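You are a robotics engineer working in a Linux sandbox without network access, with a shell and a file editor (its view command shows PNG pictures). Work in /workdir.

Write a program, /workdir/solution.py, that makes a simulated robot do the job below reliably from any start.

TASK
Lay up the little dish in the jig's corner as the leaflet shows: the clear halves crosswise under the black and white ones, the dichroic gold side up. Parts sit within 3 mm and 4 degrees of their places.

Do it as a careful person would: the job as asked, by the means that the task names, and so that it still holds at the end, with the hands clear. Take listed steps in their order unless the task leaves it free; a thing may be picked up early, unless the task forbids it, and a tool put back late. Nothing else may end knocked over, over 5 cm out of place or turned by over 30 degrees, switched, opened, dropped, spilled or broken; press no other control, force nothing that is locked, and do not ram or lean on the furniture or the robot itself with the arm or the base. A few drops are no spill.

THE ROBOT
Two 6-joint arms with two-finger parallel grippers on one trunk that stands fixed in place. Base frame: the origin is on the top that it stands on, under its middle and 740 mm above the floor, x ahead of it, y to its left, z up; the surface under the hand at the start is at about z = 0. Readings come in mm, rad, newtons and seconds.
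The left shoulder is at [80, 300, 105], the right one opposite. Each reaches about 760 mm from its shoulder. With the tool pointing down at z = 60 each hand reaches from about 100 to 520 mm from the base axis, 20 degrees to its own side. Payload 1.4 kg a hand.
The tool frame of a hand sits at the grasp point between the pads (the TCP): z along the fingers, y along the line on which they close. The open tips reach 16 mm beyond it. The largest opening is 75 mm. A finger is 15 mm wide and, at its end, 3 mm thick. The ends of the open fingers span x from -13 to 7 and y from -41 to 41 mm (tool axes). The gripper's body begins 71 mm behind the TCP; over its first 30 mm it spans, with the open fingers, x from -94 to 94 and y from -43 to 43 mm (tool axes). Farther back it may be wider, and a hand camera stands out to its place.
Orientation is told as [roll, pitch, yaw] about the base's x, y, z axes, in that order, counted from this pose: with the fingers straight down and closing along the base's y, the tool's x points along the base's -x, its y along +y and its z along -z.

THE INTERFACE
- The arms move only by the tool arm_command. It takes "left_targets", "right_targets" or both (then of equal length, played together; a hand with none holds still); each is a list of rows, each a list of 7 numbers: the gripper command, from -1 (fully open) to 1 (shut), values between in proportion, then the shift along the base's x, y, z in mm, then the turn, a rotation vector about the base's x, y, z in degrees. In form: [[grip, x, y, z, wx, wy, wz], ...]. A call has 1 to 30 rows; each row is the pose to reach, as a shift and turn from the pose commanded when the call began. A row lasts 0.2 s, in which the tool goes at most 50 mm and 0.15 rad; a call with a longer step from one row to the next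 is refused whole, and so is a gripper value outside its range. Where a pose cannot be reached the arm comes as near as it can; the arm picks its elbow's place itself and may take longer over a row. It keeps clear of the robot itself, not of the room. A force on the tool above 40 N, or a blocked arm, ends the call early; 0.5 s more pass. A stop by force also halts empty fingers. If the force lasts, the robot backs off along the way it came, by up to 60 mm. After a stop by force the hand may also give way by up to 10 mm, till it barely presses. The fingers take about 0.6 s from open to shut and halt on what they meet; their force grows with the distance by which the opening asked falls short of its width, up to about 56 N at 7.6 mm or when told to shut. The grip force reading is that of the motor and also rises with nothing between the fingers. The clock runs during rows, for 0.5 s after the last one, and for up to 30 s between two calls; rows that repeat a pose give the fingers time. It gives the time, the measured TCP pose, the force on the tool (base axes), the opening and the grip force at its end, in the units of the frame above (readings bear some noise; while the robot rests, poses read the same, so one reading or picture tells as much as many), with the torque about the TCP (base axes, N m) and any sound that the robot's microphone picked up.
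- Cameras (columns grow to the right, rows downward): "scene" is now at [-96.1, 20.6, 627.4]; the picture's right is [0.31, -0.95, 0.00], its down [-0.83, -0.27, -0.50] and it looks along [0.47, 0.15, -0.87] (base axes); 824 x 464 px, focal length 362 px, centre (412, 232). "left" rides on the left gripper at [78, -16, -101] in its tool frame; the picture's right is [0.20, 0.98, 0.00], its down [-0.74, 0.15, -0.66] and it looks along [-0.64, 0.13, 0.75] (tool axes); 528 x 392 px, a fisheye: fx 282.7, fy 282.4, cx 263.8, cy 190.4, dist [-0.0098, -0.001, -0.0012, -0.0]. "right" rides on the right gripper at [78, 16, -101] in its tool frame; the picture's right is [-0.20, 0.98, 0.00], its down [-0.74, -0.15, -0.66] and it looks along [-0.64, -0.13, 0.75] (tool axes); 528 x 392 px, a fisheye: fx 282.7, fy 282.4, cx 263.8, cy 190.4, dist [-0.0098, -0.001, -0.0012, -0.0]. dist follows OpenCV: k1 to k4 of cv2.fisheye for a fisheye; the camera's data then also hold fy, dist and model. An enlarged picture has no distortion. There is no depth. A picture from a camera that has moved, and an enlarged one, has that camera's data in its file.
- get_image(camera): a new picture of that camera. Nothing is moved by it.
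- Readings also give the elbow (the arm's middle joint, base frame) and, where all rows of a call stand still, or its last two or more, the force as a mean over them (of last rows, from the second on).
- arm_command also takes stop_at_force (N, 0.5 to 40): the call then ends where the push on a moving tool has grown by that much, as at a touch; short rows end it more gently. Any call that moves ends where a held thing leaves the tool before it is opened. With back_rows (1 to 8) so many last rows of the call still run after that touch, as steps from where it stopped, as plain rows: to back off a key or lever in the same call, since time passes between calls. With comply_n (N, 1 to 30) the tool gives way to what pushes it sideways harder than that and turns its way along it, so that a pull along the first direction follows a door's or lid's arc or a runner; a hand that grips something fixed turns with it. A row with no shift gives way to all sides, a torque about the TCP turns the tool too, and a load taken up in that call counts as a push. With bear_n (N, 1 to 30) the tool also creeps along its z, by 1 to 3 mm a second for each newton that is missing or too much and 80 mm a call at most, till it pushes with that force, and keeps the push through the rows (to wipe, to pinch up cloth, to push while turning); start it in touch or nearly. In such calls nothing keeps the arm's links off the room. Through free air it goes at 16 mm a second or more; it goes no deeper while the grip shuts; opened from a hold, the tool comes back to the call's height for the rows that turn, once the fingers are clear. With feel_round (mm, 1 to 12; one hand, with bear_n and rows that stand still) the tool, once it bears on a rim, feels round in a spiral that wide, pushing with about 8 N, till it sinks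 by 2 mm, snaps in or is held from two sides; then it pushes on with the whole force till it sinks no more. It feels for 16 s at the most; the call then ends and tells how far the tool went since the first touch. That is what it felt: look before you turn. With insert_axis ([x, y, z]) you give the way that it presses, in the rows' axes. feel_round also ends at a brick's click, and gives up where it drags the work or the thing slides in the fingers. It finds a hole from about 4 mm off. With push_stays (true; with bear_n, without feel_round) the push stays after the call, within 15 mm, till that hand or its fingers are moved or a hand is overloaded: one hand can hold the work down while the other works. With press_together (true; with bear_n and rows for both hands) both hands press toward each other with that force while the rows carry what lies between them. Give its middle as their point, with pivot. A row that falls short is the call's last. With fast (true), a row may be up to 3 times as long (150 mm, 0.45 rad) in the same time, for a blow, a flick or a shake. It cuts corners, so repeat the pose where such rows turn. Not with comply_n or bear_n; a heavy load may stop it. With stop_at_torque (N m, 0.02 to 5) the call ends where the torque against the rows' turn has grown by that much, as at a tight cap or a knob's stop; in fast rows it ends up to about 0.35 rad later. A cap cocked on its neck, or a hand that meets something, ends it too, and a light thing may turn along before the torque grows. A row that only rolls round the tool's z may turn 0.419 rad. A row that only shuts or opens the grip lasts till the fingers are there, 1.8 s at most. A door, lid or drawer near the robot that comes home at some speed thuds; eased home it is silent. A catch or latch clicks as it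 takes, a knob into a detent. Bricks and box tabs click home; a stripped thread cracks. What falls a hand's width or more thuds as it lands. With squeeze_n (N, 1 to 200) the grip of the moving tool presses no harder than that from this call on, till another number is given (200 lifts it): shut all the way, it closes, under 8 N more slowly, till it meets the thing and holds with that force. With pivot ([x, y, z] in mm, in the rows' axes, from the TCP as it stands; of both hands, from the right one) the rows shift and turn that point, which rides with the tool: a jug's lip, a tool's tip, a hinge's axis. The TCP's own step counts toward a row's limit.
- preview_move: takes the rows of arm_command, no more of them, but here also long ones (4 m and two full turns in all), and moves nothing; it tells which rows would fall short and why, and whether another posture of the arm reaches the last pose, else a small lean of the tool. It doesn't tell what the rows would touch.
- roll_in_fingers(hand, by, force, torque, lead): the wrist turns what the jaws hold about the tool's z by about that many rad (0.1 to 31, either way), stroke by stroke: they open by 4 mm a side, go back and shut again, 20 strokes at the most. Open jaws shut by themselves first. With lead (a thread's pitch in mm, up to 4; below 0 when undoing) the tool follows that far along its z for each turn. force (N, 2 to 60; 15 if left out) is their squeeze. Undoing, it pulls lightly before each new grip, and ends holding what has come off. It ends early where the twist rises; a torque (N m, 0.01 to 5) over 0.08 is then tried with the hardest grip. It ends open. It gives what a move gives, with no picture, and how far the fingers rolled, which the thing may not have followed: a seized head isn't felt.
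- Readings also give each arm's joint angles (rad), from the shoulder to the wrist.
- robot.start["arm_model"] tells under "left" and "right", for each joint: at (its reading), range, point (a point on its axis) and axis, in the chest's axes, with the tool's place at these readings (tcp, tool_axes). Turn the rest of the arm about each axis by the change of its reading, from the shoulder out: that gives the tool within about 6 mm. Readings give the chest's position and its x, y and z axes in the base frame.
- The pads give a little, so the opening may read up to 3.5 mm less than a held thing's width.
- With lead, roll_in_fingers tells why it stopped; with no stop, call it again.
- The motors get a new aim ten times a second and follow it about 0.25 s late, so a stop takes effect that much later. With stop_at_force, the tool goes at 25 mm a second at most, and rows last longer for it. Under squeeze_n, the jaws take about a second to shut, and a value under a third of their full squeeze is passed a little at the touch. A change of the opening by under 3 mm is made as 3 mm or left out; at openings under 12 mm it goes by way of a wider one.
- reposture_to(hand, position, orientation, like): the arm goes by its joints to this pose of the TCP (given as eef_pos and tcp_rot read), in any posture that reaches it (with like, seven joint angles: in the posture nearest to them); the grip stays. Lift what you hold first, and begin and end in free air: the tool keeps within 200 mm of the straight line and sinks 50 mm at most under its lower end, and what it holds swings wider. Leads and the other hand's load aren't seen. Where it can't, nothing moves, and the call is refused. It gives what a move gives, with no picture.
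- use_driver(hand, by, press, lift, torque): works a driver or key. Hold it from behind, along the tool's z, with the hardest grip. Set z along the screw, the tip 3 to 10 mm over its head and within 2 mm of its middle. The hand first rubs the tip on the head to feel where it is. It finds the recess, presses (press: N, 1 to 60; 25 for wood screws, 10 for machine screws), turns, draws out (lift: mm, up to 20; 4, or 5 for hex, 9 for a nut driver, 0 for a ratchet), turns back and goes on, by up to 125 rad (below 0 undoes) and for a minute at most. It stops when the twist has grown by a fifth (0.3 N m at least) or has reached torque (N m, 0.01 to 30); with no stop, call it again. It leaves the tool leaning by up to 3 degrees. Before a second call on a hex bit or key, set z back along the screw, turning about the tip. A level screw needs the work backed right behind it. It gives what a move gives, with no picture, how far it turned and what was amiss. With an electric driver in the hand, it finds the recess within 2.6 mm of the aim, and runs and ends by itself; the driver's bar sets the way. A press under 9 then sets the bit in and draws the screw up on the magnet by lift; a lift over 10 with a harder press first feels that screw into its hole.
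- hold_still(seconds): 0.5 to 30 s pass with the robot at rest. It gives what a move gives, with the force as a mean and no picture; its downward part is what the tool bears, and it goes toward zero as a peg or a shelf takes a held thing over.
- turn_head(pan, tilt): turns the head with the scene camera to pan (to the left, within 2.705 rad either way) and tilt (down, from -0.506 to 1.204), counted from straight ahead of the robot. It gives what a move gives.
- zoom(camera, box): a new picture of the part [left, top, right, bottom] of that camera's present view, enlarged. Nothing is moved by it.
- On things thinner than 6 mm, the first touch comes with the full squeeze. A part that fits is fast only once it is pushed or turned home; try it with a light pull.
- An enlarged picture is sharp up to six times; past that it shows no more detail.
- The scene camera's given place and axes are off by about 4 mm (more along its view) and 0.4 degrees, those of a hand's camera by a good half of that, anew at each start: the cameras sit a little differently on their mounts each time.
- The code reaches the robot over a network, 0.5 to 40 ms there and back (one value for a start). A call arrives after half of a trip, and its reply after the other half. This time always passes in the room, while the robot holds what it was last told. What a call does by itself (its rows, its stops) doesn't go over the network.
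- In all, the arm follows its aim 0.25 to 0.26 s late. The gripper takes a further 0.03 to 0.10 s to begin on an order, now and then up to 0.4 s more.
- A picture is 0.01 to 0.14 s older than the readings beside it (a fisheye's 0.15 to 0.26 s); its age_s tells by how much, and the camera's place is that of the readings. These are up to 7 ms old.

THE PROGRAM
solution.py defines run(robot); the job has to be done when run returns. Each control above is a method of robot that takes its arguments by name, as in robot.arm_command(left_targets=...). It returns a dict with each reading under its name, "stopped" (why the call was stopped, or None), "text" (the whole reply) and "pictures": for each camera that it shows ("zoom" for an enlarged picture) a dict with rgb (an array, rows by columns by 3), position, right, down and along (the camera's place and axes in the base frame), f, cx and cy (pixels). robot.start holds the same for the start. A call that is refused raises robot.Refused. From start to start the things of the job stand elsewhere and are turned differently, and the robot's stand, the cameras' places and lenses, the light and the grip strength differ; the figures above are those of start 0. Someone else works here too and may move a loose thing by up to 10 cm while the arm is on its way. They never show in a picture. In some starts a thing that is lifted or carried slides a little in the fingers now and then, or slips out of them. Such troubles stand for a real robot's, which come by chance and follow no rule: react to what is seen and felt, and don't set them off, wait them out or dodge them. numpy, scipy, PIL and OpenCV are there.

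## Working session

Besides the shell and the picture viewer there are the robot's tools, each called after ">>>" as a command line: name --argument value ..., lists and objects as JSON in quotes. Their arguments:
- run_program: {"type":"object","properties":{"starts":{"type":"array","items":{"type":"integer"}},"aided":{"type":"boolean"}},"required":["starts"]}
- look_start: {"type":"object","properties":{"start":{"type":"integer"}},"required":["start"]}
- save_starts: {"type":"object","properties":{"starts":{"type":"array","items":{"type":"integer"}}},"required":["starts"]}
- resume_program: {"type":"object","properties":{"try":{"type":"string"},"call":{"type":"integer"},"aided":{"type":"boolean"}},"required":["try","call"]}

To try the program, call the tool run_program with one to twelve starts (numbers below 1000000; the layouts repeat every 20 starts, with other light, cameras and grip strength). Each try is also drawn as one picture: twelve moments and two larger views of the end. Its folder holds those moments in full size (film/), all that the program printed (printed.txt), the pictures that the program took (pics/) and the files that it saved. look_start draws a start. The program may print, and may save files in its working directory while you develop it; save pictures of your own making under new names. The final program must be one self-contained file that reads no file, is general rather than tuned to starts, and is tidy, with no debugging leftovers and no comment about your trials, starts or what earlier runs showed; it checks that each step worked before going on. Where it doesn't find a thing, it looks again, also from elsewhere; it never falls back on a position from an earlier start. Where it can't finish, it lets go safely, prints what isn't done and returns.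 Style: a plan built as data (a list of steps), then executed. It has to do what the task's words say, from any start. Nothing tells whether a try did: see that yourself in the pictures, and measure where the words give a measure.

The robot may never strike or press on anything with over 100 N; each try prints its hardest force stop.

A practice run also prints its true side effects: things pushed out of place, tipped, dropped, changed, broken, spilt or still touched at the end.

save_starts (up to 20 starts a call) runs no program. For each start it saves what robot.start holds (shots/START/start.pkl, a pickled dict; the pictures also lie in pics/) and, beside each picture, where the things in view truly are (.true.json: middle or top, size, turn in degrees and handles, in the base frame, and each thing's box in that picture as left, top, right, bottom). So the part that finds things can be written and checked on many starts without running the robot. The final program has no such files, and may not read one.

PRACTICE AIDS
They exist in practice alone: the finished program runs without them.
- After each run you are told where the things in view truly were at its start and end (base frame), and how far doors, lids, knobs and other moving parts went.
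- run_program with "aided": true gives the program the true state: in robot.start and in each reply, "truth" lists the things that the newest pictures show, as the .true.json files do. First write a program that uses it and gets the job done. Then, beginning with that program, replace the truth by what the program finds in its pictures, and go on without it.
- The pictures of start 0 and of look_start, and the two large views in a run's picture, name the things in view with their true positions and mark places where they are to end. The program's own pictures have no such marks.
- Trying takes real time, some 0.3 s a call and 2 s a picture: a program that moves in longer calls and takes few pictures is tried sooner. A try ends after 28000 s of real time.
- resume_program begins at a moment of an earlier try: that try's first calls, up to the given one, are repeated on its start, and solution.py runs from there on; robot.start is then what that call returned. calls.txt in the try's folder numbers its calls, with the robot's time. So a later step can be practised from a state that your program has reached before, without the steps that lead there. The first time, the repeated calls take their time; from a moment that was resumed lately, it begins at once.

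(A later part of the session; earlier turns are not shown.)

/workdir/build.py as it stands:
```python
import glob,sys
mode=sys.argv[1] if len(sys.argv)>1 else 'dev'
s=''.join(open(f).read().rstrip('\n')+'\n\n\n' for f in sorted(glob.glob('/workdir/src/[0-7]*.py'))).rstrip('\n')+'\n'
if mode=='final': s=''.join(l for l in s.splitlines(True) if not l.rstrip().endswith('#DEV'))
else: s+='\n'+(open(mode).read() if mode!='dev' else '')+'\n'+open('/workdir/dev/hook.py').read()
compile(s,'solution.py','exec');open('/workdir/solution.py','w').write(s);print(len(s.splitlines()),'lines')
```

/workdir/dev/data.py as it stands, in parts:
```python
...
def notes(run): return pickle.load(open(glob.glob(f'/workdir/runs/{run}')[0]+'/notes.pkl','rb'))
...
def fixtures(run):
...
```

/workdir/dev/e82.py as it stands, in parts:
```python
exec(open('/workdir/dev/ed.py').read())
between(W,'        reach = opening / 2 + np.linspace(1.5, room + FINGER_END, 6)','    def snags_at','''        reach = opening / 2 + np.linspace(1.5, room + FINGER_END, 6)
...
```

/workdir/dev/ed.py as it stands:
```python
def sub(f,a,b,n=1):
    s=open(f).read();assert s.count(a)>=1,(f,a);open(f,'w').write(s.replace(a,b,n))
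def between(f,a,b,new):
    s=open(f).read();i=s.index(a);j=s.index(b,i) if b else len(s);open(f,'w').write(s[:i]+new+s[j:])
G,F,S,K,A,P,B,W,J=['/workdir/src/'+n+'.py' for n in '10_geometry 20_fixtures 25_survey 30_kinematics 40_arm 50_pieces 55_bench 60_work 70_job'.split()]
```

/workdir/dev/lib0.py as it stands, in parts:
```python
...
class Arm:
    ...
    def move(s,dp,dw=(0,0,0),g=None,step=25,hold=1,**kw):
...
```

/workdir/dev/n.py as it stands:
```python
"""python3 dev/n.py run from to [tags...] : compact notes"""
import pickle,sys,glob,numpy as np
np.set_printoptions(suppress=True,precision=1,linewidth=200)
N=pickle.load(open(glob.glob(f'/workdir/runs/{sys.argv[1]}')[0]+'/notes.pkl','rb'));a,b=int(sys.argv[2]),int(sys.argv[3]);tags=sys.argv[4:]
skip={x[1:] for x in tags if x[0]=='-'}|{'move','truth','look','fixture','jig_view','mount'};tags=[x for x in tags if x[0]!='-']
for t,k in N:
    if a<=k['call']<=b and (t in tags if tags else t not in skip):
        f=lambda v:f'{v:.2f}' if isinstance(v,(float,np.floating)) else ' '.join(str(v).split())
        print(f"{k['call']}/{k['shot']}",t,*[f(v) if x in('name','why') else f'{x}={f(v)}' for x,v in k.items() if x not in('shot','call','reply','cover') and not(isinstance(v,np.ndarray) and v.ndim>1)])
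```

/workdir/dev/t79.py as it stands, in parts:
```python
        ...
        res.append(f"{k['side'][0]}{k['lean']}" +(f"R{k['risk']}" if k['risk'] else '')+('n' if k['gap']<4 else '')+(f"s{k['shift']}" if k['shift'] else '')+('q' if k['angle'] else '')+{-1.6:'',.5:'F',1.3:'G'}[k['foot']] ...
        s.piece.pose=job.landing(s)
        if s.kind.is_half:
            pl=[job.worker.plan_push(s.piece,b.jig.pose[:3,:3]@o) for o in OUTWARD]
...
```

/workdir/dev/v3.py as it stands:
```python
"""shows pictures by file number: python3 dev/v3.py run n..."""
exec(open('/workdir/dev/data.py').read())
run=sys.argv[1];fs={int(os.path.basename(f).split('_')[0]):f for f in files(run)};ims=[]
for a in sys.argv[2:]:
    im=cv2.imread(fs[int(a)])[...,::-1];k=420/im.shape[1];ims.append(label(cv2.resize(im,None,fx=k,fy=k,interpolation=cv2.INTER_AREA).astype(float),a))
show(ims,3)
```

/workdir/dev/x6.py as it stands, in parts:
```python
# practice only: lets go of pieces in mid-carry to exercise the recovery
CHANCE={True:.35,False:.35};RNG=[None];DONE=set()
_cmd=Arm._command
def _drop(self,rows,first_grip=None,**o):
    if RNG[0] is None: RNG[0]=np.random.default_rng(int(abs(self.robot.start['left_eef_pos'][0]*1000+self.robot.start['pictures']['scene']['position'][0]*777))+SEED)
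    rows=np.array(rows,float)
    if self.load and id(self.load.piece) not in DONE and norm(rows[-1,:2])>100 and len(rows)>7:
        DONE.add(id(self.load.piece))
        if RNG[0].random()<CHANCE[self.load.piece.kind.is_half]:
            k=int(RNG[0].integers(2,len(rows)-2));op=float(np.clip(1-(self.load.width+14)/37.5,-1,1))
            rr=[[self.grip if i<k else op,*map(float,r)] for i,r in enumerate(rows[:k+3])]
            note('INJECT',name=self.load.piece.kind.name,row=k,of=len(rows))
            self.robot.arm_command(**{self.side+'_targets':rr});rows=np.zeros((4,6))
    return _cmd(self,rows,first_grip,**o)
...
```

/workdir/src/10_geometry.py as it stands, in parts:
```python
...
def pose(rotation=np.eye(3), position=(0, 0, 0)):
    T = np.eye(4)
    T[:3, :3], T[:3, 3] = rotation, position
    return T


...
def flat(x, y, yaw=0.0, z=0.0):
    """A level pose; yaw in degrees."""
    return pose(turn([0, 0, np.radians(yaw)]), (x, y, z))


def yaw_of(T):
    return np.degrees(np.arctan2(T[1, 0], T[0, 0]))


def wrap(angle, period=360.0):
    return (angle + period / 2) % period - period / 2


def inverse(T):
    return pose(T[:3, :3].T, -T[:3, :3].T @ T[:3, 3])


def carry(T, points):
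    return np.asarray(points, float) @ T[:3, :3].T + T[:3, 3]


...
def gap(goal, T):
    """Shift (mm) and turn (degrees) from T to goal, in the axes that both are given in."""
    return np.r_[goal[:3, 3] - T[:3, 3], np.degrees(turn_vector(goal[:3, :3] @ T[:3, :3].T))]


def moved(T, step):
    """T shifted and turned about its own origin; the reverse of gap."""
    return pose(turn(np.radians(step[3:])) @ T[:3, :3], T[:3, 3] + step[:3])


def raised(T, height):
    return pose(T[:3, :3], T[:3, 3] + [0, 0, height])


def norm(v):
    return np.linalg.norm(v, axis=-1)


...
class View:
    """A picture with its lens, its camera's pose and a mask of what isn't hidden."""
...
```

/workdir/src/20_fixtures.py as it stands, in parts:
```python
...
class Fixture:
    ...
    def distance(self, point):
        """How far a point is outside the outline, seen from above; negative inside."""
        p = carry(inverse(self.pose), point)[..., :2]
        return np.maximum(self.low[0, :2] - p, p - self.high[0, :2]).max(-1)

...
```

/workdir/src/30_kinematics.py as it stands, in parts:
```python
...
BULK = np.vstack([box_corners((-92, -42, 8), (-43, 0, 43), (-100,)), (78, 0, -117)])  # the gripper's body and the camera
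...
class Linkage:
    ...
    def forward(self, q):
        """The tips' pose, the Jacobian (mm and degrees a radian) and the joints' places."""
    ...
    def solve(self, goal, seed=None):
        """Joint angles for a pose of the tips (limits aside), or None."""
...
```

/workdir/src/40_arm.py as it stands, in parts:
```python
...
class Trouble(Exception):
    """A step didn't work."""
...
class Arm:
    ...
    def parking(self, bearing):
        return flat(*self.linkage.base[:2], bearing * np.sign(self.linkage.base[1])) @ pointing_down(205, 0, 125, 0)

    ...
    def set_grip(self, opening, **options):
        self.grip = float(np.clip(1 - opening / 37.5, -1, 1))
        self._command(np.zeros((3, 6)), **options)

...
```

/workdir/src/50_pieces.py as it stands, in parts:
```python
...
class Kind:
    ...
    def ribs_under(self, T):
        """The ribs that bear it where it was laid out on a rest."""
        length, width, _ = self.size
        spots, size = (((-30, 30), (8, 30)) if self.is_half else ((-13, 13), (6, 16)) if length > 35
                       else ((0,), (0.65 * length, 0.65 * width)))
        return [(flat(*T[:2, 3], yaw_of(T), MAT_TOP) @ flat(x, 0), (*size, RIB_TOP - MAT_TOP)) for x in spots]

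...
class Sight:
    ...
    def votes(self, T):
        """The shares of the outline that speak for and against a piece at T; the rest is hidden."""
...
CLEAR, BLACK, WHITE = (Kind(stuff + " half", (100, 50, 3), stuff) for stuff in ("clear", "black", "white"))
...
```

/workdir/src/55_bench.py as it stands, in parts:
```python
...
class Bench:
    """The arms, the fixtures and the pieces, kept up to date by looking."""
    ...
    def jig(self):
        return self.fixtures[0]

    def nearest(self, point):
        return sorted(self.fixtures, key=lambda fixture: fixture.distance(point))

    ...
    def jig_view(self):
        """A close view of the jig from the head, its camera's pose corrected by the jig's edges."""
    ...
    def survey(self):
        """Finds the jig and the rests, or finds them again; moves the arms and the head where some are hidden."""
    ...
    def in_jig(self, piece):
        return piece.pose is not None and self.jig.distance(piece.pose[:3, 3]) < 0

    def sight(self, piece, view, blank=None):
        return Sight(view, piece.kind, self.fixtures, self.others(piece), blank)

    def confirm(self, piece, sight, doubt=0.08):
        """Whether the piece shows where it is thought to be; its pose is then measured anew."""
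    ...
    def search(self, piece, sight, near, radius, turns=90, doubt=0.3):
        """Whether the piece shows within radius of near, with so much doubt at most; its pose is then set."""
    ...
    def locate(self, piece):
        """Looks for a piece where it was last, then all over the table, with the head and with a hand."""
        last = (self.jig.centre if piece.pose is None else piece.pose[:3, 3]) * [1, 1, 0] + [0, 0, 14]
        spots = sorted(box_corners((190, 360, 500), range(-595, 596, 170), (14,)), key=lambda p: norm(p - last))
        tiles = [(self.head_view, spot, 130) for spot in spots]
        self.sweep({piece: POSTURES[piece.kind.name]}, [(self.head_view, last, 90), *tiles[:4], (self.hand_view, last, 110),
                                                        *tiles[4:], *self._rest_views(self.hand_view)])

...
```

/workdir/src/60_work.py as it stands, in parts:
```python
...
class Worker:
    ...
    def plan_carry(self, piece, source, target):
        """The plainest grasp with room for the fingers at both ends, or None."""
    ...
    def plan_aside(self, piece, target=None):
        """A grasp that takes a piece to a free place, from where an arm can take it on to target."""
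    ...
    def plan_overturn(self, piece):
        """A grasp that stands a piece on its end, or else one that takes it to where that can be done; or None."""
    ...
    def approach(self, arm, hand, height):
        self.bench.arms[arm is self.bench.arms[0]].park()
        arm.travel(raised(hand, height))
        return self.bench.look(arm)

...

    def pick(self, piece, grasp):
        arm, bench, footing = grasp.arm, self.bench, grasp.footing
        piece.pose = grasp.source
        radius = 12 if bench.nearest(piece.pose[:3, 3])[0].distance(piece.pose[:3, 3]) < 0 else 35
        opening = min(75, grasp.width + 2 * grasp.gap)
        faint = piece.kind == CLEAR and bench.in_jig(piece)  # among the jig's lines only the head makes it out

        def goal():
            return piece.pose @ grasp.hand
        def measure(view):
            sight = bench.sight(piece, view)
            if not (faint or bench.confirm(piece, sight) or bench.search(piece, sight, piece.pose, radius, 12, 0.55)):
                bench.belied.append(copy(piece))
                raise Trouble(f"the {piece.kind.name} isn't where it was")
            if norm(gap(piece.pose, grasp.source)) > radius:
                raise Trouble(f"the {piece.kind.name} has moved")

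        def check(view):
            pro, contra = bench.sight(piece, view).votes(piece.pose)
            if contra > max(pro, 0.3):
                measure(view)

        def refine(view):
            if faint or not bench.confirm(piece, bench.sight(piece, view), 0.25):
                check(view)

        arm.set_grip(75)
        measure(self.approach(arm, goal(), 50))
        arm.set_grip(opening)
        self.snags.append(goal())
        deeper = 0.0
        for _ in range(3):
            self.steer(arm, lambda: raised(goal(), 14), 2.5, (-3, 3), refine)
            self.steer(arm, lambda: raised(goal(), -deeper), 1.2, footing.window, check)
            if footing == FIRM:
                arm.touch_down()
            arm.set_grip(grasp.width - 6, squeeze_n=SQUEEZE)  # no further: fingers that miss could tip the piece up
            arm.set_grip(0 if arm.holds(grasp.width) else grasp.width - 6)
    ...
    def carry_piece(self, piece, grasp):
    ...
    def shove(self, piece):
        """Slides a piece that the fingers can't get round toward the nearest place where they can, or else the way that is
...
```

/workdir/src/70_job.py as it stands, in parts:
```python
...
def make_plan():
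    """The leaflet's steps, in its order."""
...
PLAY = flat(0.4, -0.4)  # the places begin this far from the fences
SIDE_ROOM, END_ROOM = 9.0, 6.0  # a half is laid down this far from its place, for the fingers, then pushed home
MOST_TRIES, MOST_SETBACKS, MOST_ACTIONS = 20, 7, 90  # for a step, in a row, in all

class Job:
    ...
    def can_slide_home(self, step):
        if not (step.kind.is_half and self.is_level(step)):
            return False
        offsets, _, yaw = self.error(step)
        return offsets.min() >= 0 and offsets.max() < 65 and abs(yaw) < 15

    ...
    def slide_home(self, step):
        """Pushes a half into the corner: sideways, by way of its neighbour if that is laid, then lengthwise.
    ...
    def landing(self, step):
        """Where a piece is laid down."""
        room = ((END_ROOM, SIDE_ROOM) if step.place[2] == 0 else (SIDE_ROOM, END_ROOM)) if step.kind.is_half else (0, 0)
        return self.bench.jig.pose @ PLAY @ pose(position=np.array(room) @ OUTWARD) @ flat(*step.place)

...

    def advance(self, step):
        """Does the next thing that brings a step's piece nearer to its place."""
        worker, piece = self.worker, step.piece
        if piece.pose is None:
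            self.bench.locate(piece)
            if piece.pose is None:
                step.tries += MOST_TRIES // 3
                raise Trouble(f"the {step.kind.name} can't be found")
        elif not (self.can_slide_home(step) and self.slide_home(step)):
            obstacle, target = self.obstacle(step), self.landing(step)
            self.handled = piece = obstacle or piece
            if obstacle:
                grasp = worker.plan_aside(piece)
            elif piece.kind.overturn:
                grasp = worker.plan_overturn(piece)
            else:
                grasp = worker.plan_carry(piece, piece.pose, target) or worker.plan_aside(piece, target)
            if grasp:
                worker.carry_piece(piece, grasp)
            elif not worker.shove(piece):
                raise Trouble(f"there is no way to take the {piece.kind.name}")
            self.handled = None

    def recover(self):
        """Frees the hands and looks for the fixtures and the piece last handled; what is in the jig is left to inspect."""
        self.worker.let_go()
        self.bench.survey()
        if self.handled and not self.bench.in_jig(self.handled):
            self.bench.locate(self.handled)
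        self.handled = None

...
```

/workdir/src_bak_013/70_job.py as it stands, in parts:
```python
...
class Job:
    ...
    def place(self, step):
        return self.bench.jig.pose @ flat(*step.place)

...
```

View /workdir/dev/a.png

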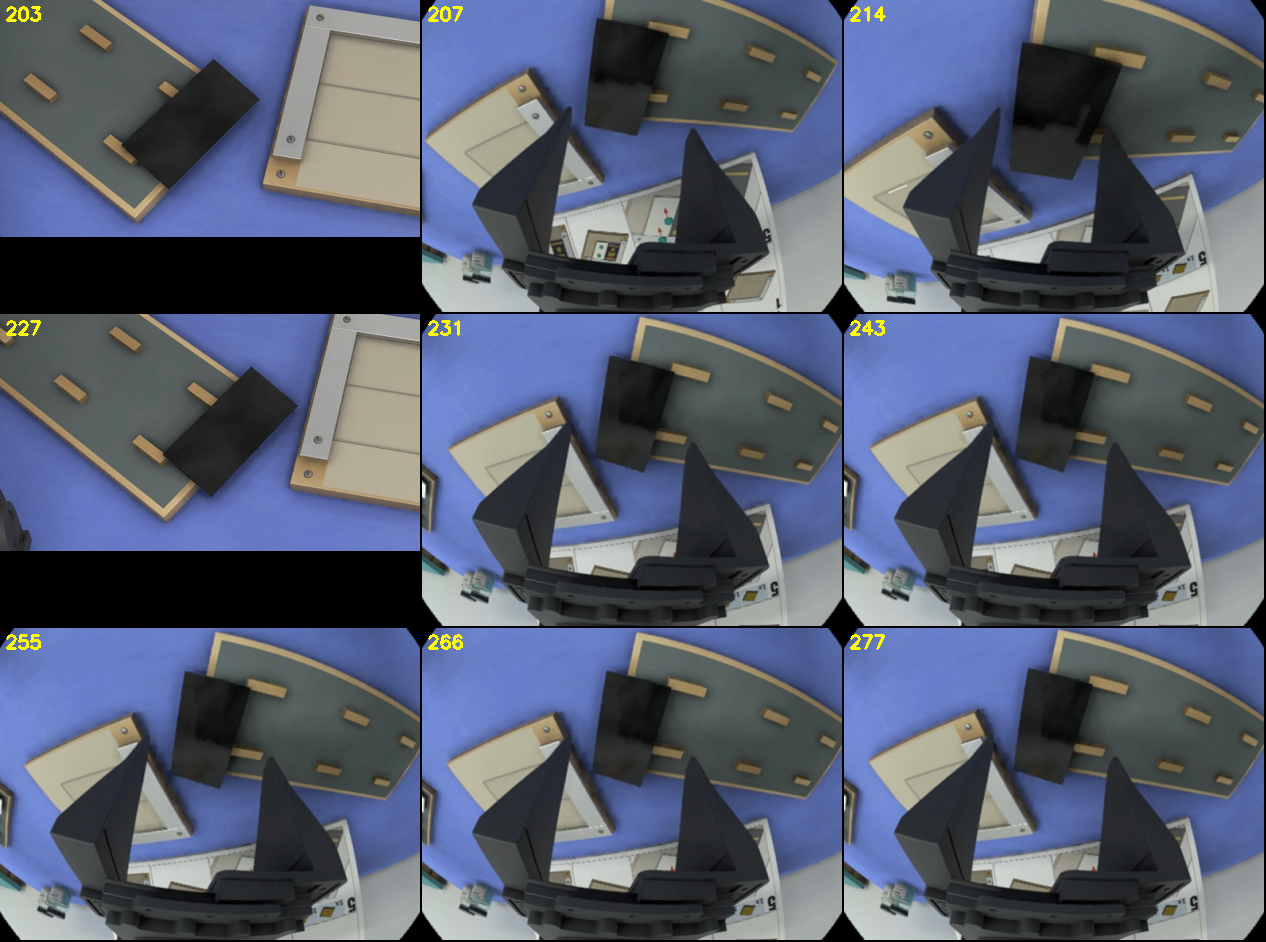

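```bash
cd /workdir; cat > dev/e83.py <<'E'
exec(open('/workdir/dev/ed.py').read())
between(W,'    def pick(self, piece, grasp):','        def check(view):','''    def measure(self, piece, view):
        """Measures a piece in a hand's view."""
        bench = self.bench
        sight, radius = bench.sight(piece, view), 12 if bench.nearest(piece.pose[:3, 3])[0].distance(piece.pose[:3, 3]) < 0 else 35
        if not (bench.is_faint(piece) or bench.confirm(piece, sight) or bench.search(piece, sight, piece.pose, radius, 12, 0.55)):
            bench.belied.append(copy(piece))
            raise Trouble(f"the {piece.kind.name} isn't where it was")

    def reach_for(self, piece, grasp):
        """Brings the hand over a piece and looks at it. Returns whether the grasp fits the way it lies."""
        piece.pose = grasp.source
        grasp.arm.set_grip(75)
        self.measure(piece, self.approach(grasp.arm, piece.pose @ grasp.hand, 50))
        return norm(gap(piece.pose, grasp.source)) < 12

    def pick(self, piece, grasp):
        arm, bench, footing = grasp.arm, self.bench, grasp.footing
        opening = min(75, grasp.width + 2 * grasp.gap)

        def goal():
            return piece.pose @ grasp.hand

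''')
between(W,'        def check(view):','        arm.set_grip(opening)\n        self.snags.append(goal())','''        def check(view):
            pro, contra = bench.sight(piece, view).votes(piece.pose)
            if contra > max(pro, 0.3):
                self.measure(piece, view)
                if norm(gap(piece.pose, grasp.source)) > 25:
                    raise Trouble(f"the {piece.kind.name} has moved")

        def refine(view):
            if bench.is_faint(piece) or not bench.confirm(piece, bench.sight(piece, view), 0.25):
                check(view)

''')
sub(B,'''    def sight(self, piece, view, blank=None):''','''    def is_faint(self, piece):
        """Whether only the head makes it out: clear glass among the jig's lines."""
        return piece.kind == CLEAR and self.in_jig(piece)

    def sight(self, piece, view, blank=None):''')
between(J,'    def advance(self, step):','    def recover(self):','''    def move(self, piece, target):
        """Takes a piece toward target, or without one out of the way. Where the hand's close look shows that it lies
        otherwise than thought, the grasp is chosen anew."""
        worker = self.worker
        for _ in range(3):
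            if target is None:
                grasp = worker.plan_aside(piece)
            elif piece.kind.overturn:
                grasp = worker.plan_overturn(piece)
            else:
                grasp = worker.plan_carry(piece, piece.pose, target) or worker.plan_aside(piece, target)
            if grasp is None:
                if worker.shove(piece):
                    return
                raise Trouble(f"there is no way to take the {piece.kind.name}")
            if worker.reach_for(piece, grasp):
                worker.carry_piece(piece, grasp)
                return
        raise Trouble(f"it isn't clear how the {piece.kind.name} lies")

    def advance(self, step):
        """Does the next thing that brings a step's piece nearer to its place."""
        if step.piece.pose is None:
            self.bench.locate(step.piece)
            if step.piece.pose is None:
                step.tries += MOST_TRIES // 3
                raise Trouble(f"the {step.kind.name} can't be found")
        elif not (self.can_slide_home(step) and self.slide_home(step)):
            obstacle = self.obstacle(step)
            self.handled = obstacle or step.piece
            self.move(self.handled, None if obstacle else self.landing(step))
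            self.handled = None

''')
E
python3 dev/e83.py; cat > dev/mkresume.py <<'E'
"""python3 dev/mkresume.py try blank_number ref_run steps_done -> dev/x7.py"""
import base64,json,sys,pickle
tr,bl,ref,done=sys.argv[1:5]
d=json.load(open(f'/workdir/runs/{tr}/pics/{int(bl):03d}_zoom.json'))
png=base64.b64encode(open(f'/workdir/runs/{tr}/pics/{int(bl):03d}_zoom.png','rb').read()).decode()
stock=[k for t,k in pickle.load(open(f'/workdir/runs/{ref}/notes.pkl','rb')) if t=='stock'][0]
old=open('/workdir/dev/x7.py').read();tail=old[old.index('_init=Bench.__init__'):]
open('/workdir/dev/x7.py','w').write(f'''import base64
BLANK={d!r}
BLANK["rgb"]=cv2.imdecode(np.frombuffer(base64.b64decode("{png}"),np.uint8),1)[...,::-1].copy()
REF_F=np.array({[T.tolist() for T in stock['fixtures'][1:]]});REF_P=np.array({[T.tolist() for n,T in stock['pieces']]});N_DONE={done}
def take_stock(self):
    self.survey();self.jig_view();del self.fixtures[1:];self.survey();self.jig_view()
    self.blank=View(BLANK);self.blank.pose=moved(self.blank.pose,self.head_error)
    for rest in self.fixtures[1:]:
        R=min(REF_F,key=lambda T:norm(T[:2,3]-rest.pose[:2,3]))
        if abs(wrap(yaw_of(R)-yaw_of(rest.pose)))>90: R=R@flat(0,0,180)
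        rest.ribs=[]
        for p,T in zip(self.pieces,REF_P):
            U=rest.pose@inverse(R)@T
            if rest.distance(U[:3,3])<0: p.pose=U;rest.ribs+=[(inverse(rest.pose)@w,s) for w,s in p.kind.ribs_under(U)]
    for p,s in list(zip(self.pieces,make_plan()))[:N_DONE]: p.pose=self.jig.pose@PLAY@flat(*s.place)
    self.locate(self.pieces[N_DONE])
Bench.take_stock=take_stock
'''+tail)
E
ls runs/038_start494/pics | grep png | head -24 | tr '\n' ' '; python3 dev/mkresume.py 038_start494 15 030_start414 2; python3 build.py dev/x7.py; sed -n 188,193p runs/038_start494/calls.txt
```

```text
000_left.png 000_right.png 000_scene.png 002_left.png 005_right.png 006_scene.png 007_zoom.png 008_zoom.png 010_zoom.png 011_zoom.png 012_scene.png 013_zoom.png 014_zoom.png 015_zoom.png 016_zoom.png 017_zoom.png 019_zoom.png 021_zoom.png 023_zoom.png 028_left.png 033_right.png 038_left.png 043_right.png 046_zoom.png 2061 lines
188 273.1 s arm_command
189 274.4 s arm_command
190 275.6 s arm_command
191 279.1 s arm_command
192 279.1 s get_image
193 283.1 s zoom
```

```bash
cd /workdir; python3 - <<'E'
import json
for n in (13,14,15,16,17,46):
    d=json.load(open(f'/workdir/runs/038_start494/pics/{n:03d}_zoom.json'));print(n,round(d['f']),[round(v,3) for v in d['along']],round(d['cx']),round(d['cy']))
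E
```

```text
13 1320 [0.575, 0.106, -0.812] 349 79
14 1094 [0.575, 0.106, -0.812] 737 149
15 1152 [0.575, 0.106, -0.812] -223 -49
16 1631 [0.575, 0.106, -0.812] 334 44
17 1821 [0.575, 0.106, -0.812] 1071 205
46 1631 [0.575, 0.106, -0.812] 334 44
```

```bash
cd /workdir; python3 dev/mkresume.py 038_start494 16 030_start414 2; python3 build.py dev/x7.py
```

```text
2061 lines
```

>>> resume_program --try "038_start494" --call 191

```text
start 494: the program ran to its end; ended at 739 s after 339 calls; force stops 0; side effects: none; picture: runs/039_start494/film.png
truly, at the start (base frame, mm): clear glass half middle [312.0, 382.0, 21.0], turned -117.0 degrees; clear glass half middle [271.0, 302.0, 21.0], turned -117.0 degrees; black glass half middle [230.0, 222.0, 21.0], turned -117.0 degrees; white glass half middle [195.0, -191.0, 21.0], turned -62.0 degrees; broad dichroic bar middle [260.0, -249.0, 21.0], turned -62.0 degrees; slim dichroic bar middle [207.0, -278.0, 21.0], turned -62.0 degrees; dichroic oblong middle [292.0, -311.0, 21.0], turned -62.0 degrees; little dichroic square middle [239.0, -339.0, 21.0], turned -62.0 degrees; turquoise frit pebble middle [319.0, -361.0, 23.0], turned -62.0 degrees; turquoise frit pebble middle [266.0, -389.0, 23.0], turned -62.0 degrees; ribbed sheet rest middle [271.0, 302.0, 10.0], turned -117.0 degrees; ribbed offcut rest middle [242.0, -279.0, 10.0], turned -62.0 degrees; lay-up leaflet middle [521.0, 130.0, 133.0], turned -87.0 degrees; sealed aqua frit jar middle [580.0, -370.0, 48.0], turned -102.0 degrees; sealed ivory frit jar middle [610.0, -470.0, 48.0], turned -82.0 degrees
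truly, at the end (base frame, mm): clear glass half middle [265.0, 50.0, 14.0], turned -180.0 degrees; black glass half middle [290.0, 75.0, 17.0], turned -90.0 degrees; white glass half middle [290.0, 25.0, 17.0], turned -90.0 degrees; broad dichroic bar middle [326.0, 76.0, 20.0], turned 90.0 degrees; slim dichroic bar middle [251.0, 75.0, 20.0], turned 90.0 degrees; dichroic oblong middle [299.0, 74.0, 20.0], turned 90.0 degrees; little dichroic square middle [272.0, 75.0, 20.0], turned -90.0 degrees; turquoise frit pebble middle [316.0, 25.0, 22.0], turned -2.0 degrees; turquoise frit pebble middle [265.0, 26.0, 22.0], turned -92.0 degrees; ribbed sheet rest middle [271.0, 302.0, 10.0], turned -117.0 degrees; ribbed offcut rest middle [241.0, -279.0, 10.0], turned -62.0 degrees; sealed aqua frit jar middle [580.0, -370.0, 48.0], turned -102.0 degrees; lay-up leaflet middle [521.0, 130.0, 133.0], turned -87.0 degrees; sealed ivory frit jar middle [610.0, -470.0, 48.0], turned -82.0 degrees
left model at [0.  0.5 0.  1.3 1.4 1.6 0. ] read [-0.4 -0.1  0.   1.8  1.4  1.5 -0. ]
right model at [0.  0.5 0.  1.3 1.4 1.6 0. ] read [-0.4 -0.1  0.   1.8  1.4  1.5 -0.1]
[-0.4 -0.1  1.8  1.4  1.5 -0. ]
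[-0.4 -0.1  1.8  1.4  1.5 -0.1]
The dish is laid up.
```

```bash
cd /workdir; python3 dev/n.py 039_start494 0 60 -hidden -stock | cut -c1-200 | head -40; ls runs/038_start477/pics | grep png | sed 's/.png//' | tr '\n' ' ' | grep -o "[0-9]*_scene" | tr '\n' ' ';  ls runs/038_start520/pics | grep png | sed 's/.png//' | tr '\n' ' ' | grep -o "[0-9]*_scene" | tr '\n' ' '
```

```text
17/15 search black half over=0 radius=85 pro=1.00 contra=0.00 at=[226.2 173.2 12. ] yaw=-27.42 tilt=0.02
18/16 confirm clear half pro=0.12 contra=0.00 d=[0. 0. 0. 0. 0. 0.]
18/16 confirm clear half pro=0.47 contra=0.00 d=[0. 0. 0. 0. 0. 0.]
18/16 state errors=[('cle', 0.0, 0.0, 0.0), ('cle', 0.0, 0.0, 0.0)]
18/16 grasp black half side=left shift=-15 angle=0 gap=8.00 lean=0 risk=0 foot=0.50 at=[226.2 173.2 12. ] to=[277.3 60. 15. ]
21/17 confirm black half pro=0.80 contra=0.20 d=[ 0.8 1.1 0. -0. 0. -0.5]
21/17 search black half over=0 radius=12 pro=0.83 contra=0.17 at=[226.9 174.3 12.9] yaw=-27.78 tilt=12.65
21/17 grasp black half side=left shift=0 angle=0 gap=8.00 lean=16 risk=0 foot=-1.60 at=[226.9 174.3 12.9] to=[277.3 60. 15. ]
24/18 confirm black half pro=0.76 contra=0.24 d=[-0.5 -0.5 0.8 -0.2 0.3 0.2]
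24/18 search black half over=0 radius=12 pro=0.76 contra=0.24 at=[226.4 173.8 13.8] yaw=-27.65 tilt=12.33
27/19 confirm black half pro=0.66 contra=0.34 d=[ -0.4 -0.3 -1.8 -11.1 5.4 -0.1]
27/19 steer k=1.00 off=[-0.2 -1.3 2.2 0.1 0.1 -0.2] strain=1.84
29/20 steer k=1.00 off=[-1.4 0.3 -0.3 -0. 0. 0. ] strain=-0.79
32/21 steer k=1.10 off=[ 0.4 0.7 -0.5 0. 0.1 0.1] strain=-1.72
34/21 gripped black half opening=49.20 off=[-1.7 0.2 0.4] tips=-1.67
37/22 load black half pro=0.64 contra=0.00 d=[-0.8 -0.1 0.2 0. -0.5 0.1]
39/23 load black half pro=0.64 contra=0.00 d=[ 0.6 0. 0. -0. 0.9 0. ]
39/23 steer k=1.00 off=[-0.9 -0.5 2.7 0.1 0.6 -0. ] strain=2.54
42/24 steer k=1.00 off=[-0.9 0.9 -0.5 0.3 0.2 0.2] strain=-2.50
43/24 released black half at=[ 33.5 -57.3 18.1] tips=19.08
47/25 confirm black half pro=1.00 contra=0.00 d=[-0.8 0.2 -0. -0. 0.1 0.3]
47/25 state errors=[('cle', 0.0, 0.0, 0.0), ('cle', 0.0, 0.0, 0.0), ('bla', 7.9, 7.7, 0.5)]
52/27 steer k=1.00 off=[ 0.8 -0.3 3.1 0. -0.1 -0.2] strain=2.96
54/28 steer k=1.10 off=[-0.2 0.6 -0.9 0.1 -0. -0.2] strain=1.84
56/29 steer k=1.00 off=[ 0.5 -0.4 -0.3 0. -0.2 0. ] strain=-0.13
57/29 pushed black half side=left way=7.93 tips=14.62 want=44.61 got=44.60 yielded=2.02
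000_scene 006_scene 011_scene 056_scene 399_scene 450_scene 468_scene 487_scene 000_scene 006_scene 012_scene 495_scene 
```

```bash
cd /workdir; ls runs/038_start477/pics | grep png | sed 's/.png//' | awk -F_ '$1>385 && $1<540' | tr '\n' ' '; echo;  ls runs/038_start520/pics | grep png | sed 's/.png//' | awk -F_ '$1>450' | tr '\n' ' '
```

```text
386_left 399_scene 400_zoom 401_zoom 402_zoom 403_zoom 406_left 409_left 411_left 413_left 422_left 425_left 427_left 429_left 431_left 436_zoom 442_left 445_left 450_scene 451_zoom 452_zoom 453_zoom 454_zoom 455_zoom 460_left 463_left 468_scene 469_zoom 470_zoom 471_zoom 472_zoom 473_zoom 478_left 481_left 487_scene 488_zoom 489_zoom 490_zoom 491_zoom 492_zoom 495_right 498_right 502_right 508_right 510_right 512_right 514_right 516_right 521_zoom 525_left 528_left 530_left 532_left 
452_right 458_right 461_right 463_right 466_right 469_right 474_right 477_right 480_right 482_right 485_right 489_right 495_scene 496_zoom 497_zoom 498_zoom 499_zoom 
```

```bash
cd /workdir; python3 dev/v3.py 038_start477 403 431 436 442 445 463 481 498 516; cp dev/a.png dev/b.png; python3 dev/v3.py 038_start520 458 463 469 477 485 489; ls runs/038_start520/pics | grep png | sed 's/.png//' | awk -F_ '$1>395 && $1<455' | tr '\n' ' '
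```

```text
396_left 399_left 404_zoom 408_left 411_left 415_left 419_left 421_left 427_left 429_left 431_left 433_left 439_zoom 442_right 445_right 447_right 450_right 452_right 
```

View /workdir/dev/b.png

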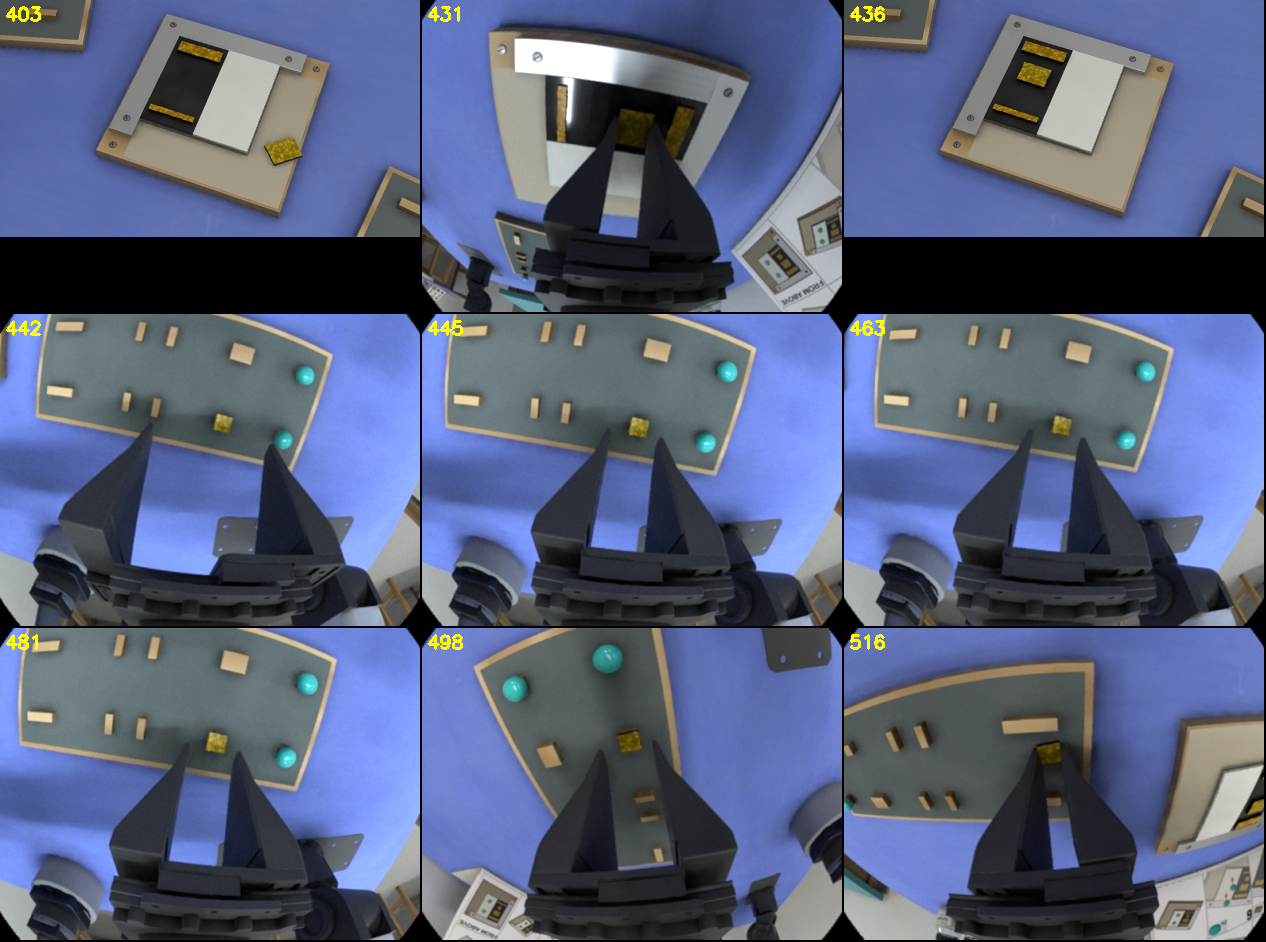

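View /workdir/dev/a.png

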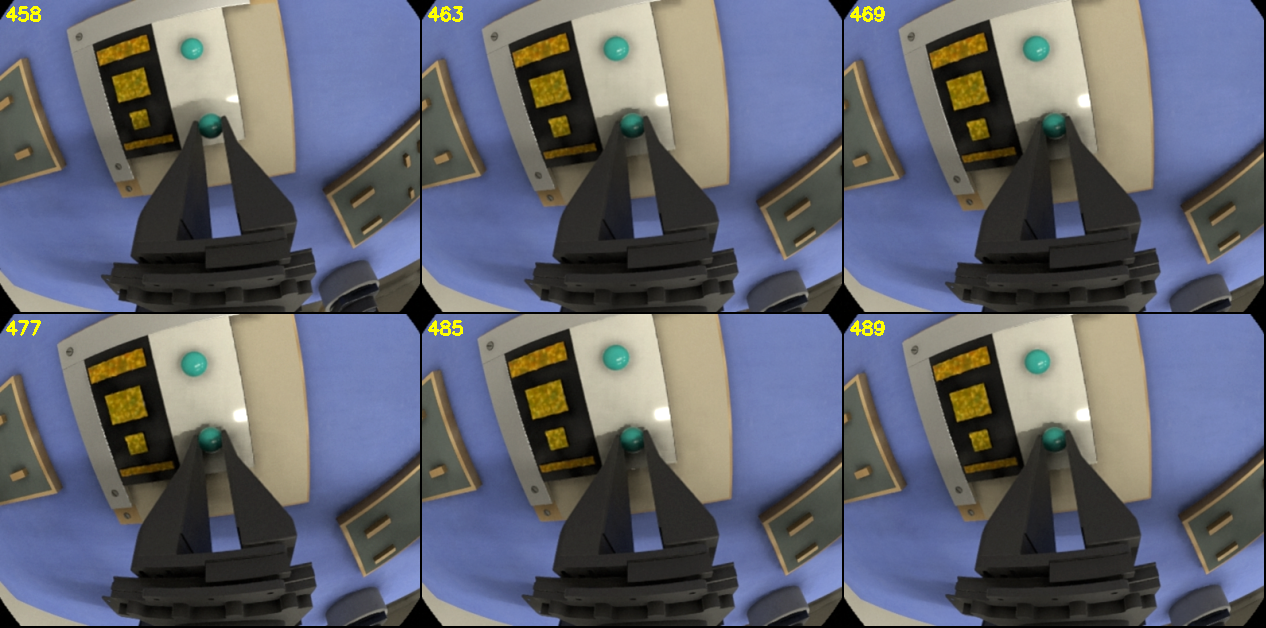

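```bash
cd /workdir; sed -n 140,185p src/40_arm.py; cat > dev/t80.py <<'E'
src=open('/workdir/dev/t79.py').read()
src=src.replace("        s.piece.pose=job.landing(s)\n","""        if g:
            o=b.arms[g.arm is b.arms[0]];pts=o.linkage.forward(o.linkage.solve(o.parking(20)))[2]
            link=np.vstack([np.linspace(pts[i],pts[i+1],20) for i in (1,2)])
            cl=[min(norm(carry(raised(T@g.hand,h),BULK)[:,None]-link).min() for h in (0,45)) for T in (g.source,g.target)]
            res[-1]=s.kind.name[:3]+':'+res[-1]+'(%d,y%d)'%(min(cl),yaw_of(g.source@g.hand)) if min(cl)<150 else ''
        s.piece.pose=job.landing(s)
""",1).replace("        if s.kind.is_half:","        if 0:")
exec(src)
E
python3 dev/t80.py | sort -n | awk 'NF>1'; for r in 030_start417; do python3 dev/n.py $r 0 900 grasp TROUBLE | grep -A1 square | cut -c1-200; done
```

```text
        self.strain = 0.0

    def _learn(self):
        """Notes how far the pose just seen is from the readings."""
        read, J, _ = self.linkage.forward(self.joints)
        effects = np.hstack([J, np.eye(6, 3)])
        weighed = effects.T @ np.linalg.inv(self.doubt + spread([3] * 3, [1] * 3))
        self.knowledge, self.evidence = self.knowledge + weighed @ effects, self.evidence + weighed @ gap(self.pose, read)

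    def _expect(self, goal):
        """Takes on the correction that all looks so far make likely at goal."""
        errors, q = np.linalg.solve(self.knowledge, self.evidence), self.linkage.solve(goal)
        if q is not None:
            shift = np.linalg.lstsq(self.linkage.forward(q)[1], np.r_[errors[6:], 0, 0, 0], rcond=1e-3)[0]
            self.bias, self.doubt = errors[:6] + shift, self.doubt + LOST / 16

    def parking(self, bearing):
        return flat(*self.linkage.base[:2], bearing * np.sign(self.linkage.base[1])) @ pointing_down(205, 0, 125, 0)

    def park(self, bearing=PARK_BEARINGS[0]):
        """Draws back, clear of the work."""
        if self.parked != bearing:
            self.rise(80)
            self.go(self.parking(bearing), tries=1, stride=30)
            self.parked = bearing
            if self.mount_match <= 0.6:
                self.picture()

    def bodies(self, tips):
        """Convex bodies that hold the arm, with its fingertips at a pose."""
        joints = self.linkage.forward(self.linkage.solve(tips))[2]
        links = [np.vstack([a + LINK_END, b + LINK_END]) for a, b in zip(joints, joints[1:])]
        camera = np.vstack([carry(self.mount, 0.6 * LINK_END), PALM])
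        return links + [carry(tips, part) for part in (camera, *hand_parts(self.opening))]

    def set_grip(self, opening, **options):
        self.grip = float(np.clip(1 - opening / 37.5, -1, 1))
        self._command(np.zeros((3, 6)), **options)

    def open_on_the_way(self, path):
        """Follows poses and lets go once the hand is moving."""
        shut, self.grip, self.load = self.grip, -0.2, None
        self.follow(path, shut)

    def picture(self):
        """The hand camera's view, with the hand masked."""
0        squ:l0(146,y-152) via peb:l-16(143,y0)
4        squ:l16(142,y113)  
10       obl:l8(113,y65) squ:l0(149,y155) via peb:l0(92,y-149)
11         via peb:l-16(103,y0)
17      sli:l8(139,y81) obl:l-16q(101,y-8) squ:l-8(93,y-9)  
19      sli:l0(127,y101)  squ:l16(102,y101)  
340/110 grasp square side=left shift=0 angle=0 gap=8.00 lean=-8 risk=0 foot=-1.60 at=[ 196.2 -188.5 19. ] to=[314.1 173. 18. ]
384/122 grasp pebble side=right shift=0 angle=0 gap=8.00 lean=-16 risk=0 foot=-1.60 at=[ 247.9 -253.7 19. ] to=[356.9 122.8 18. ]
```

```bash
cd /workdir; sed -i 's/MOST_TRIES, MOST_SETBACKS, MOST_ACTIONS = 20, 7, 90/MOST_TRIES, MOST_SETBACKS, MOST_ACTIONS = 20, 10, 90/' src/70_job.py; python3 - <<'E'
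s=open('/workdir/dev/x6.py').read()
s=s.replace("CHANCE={True:.35,False:.35}","CHANCE={True:.75,False:.12}").replace("SEED=3","SEED=11").replace("integers(2,len(rows)-2)","integers(1,len(rows)-2)")
open('/workdir/dev/x8.py','w').write(s)
E
python3 build.py dev/x8.py
```

```text
2058 lines
```

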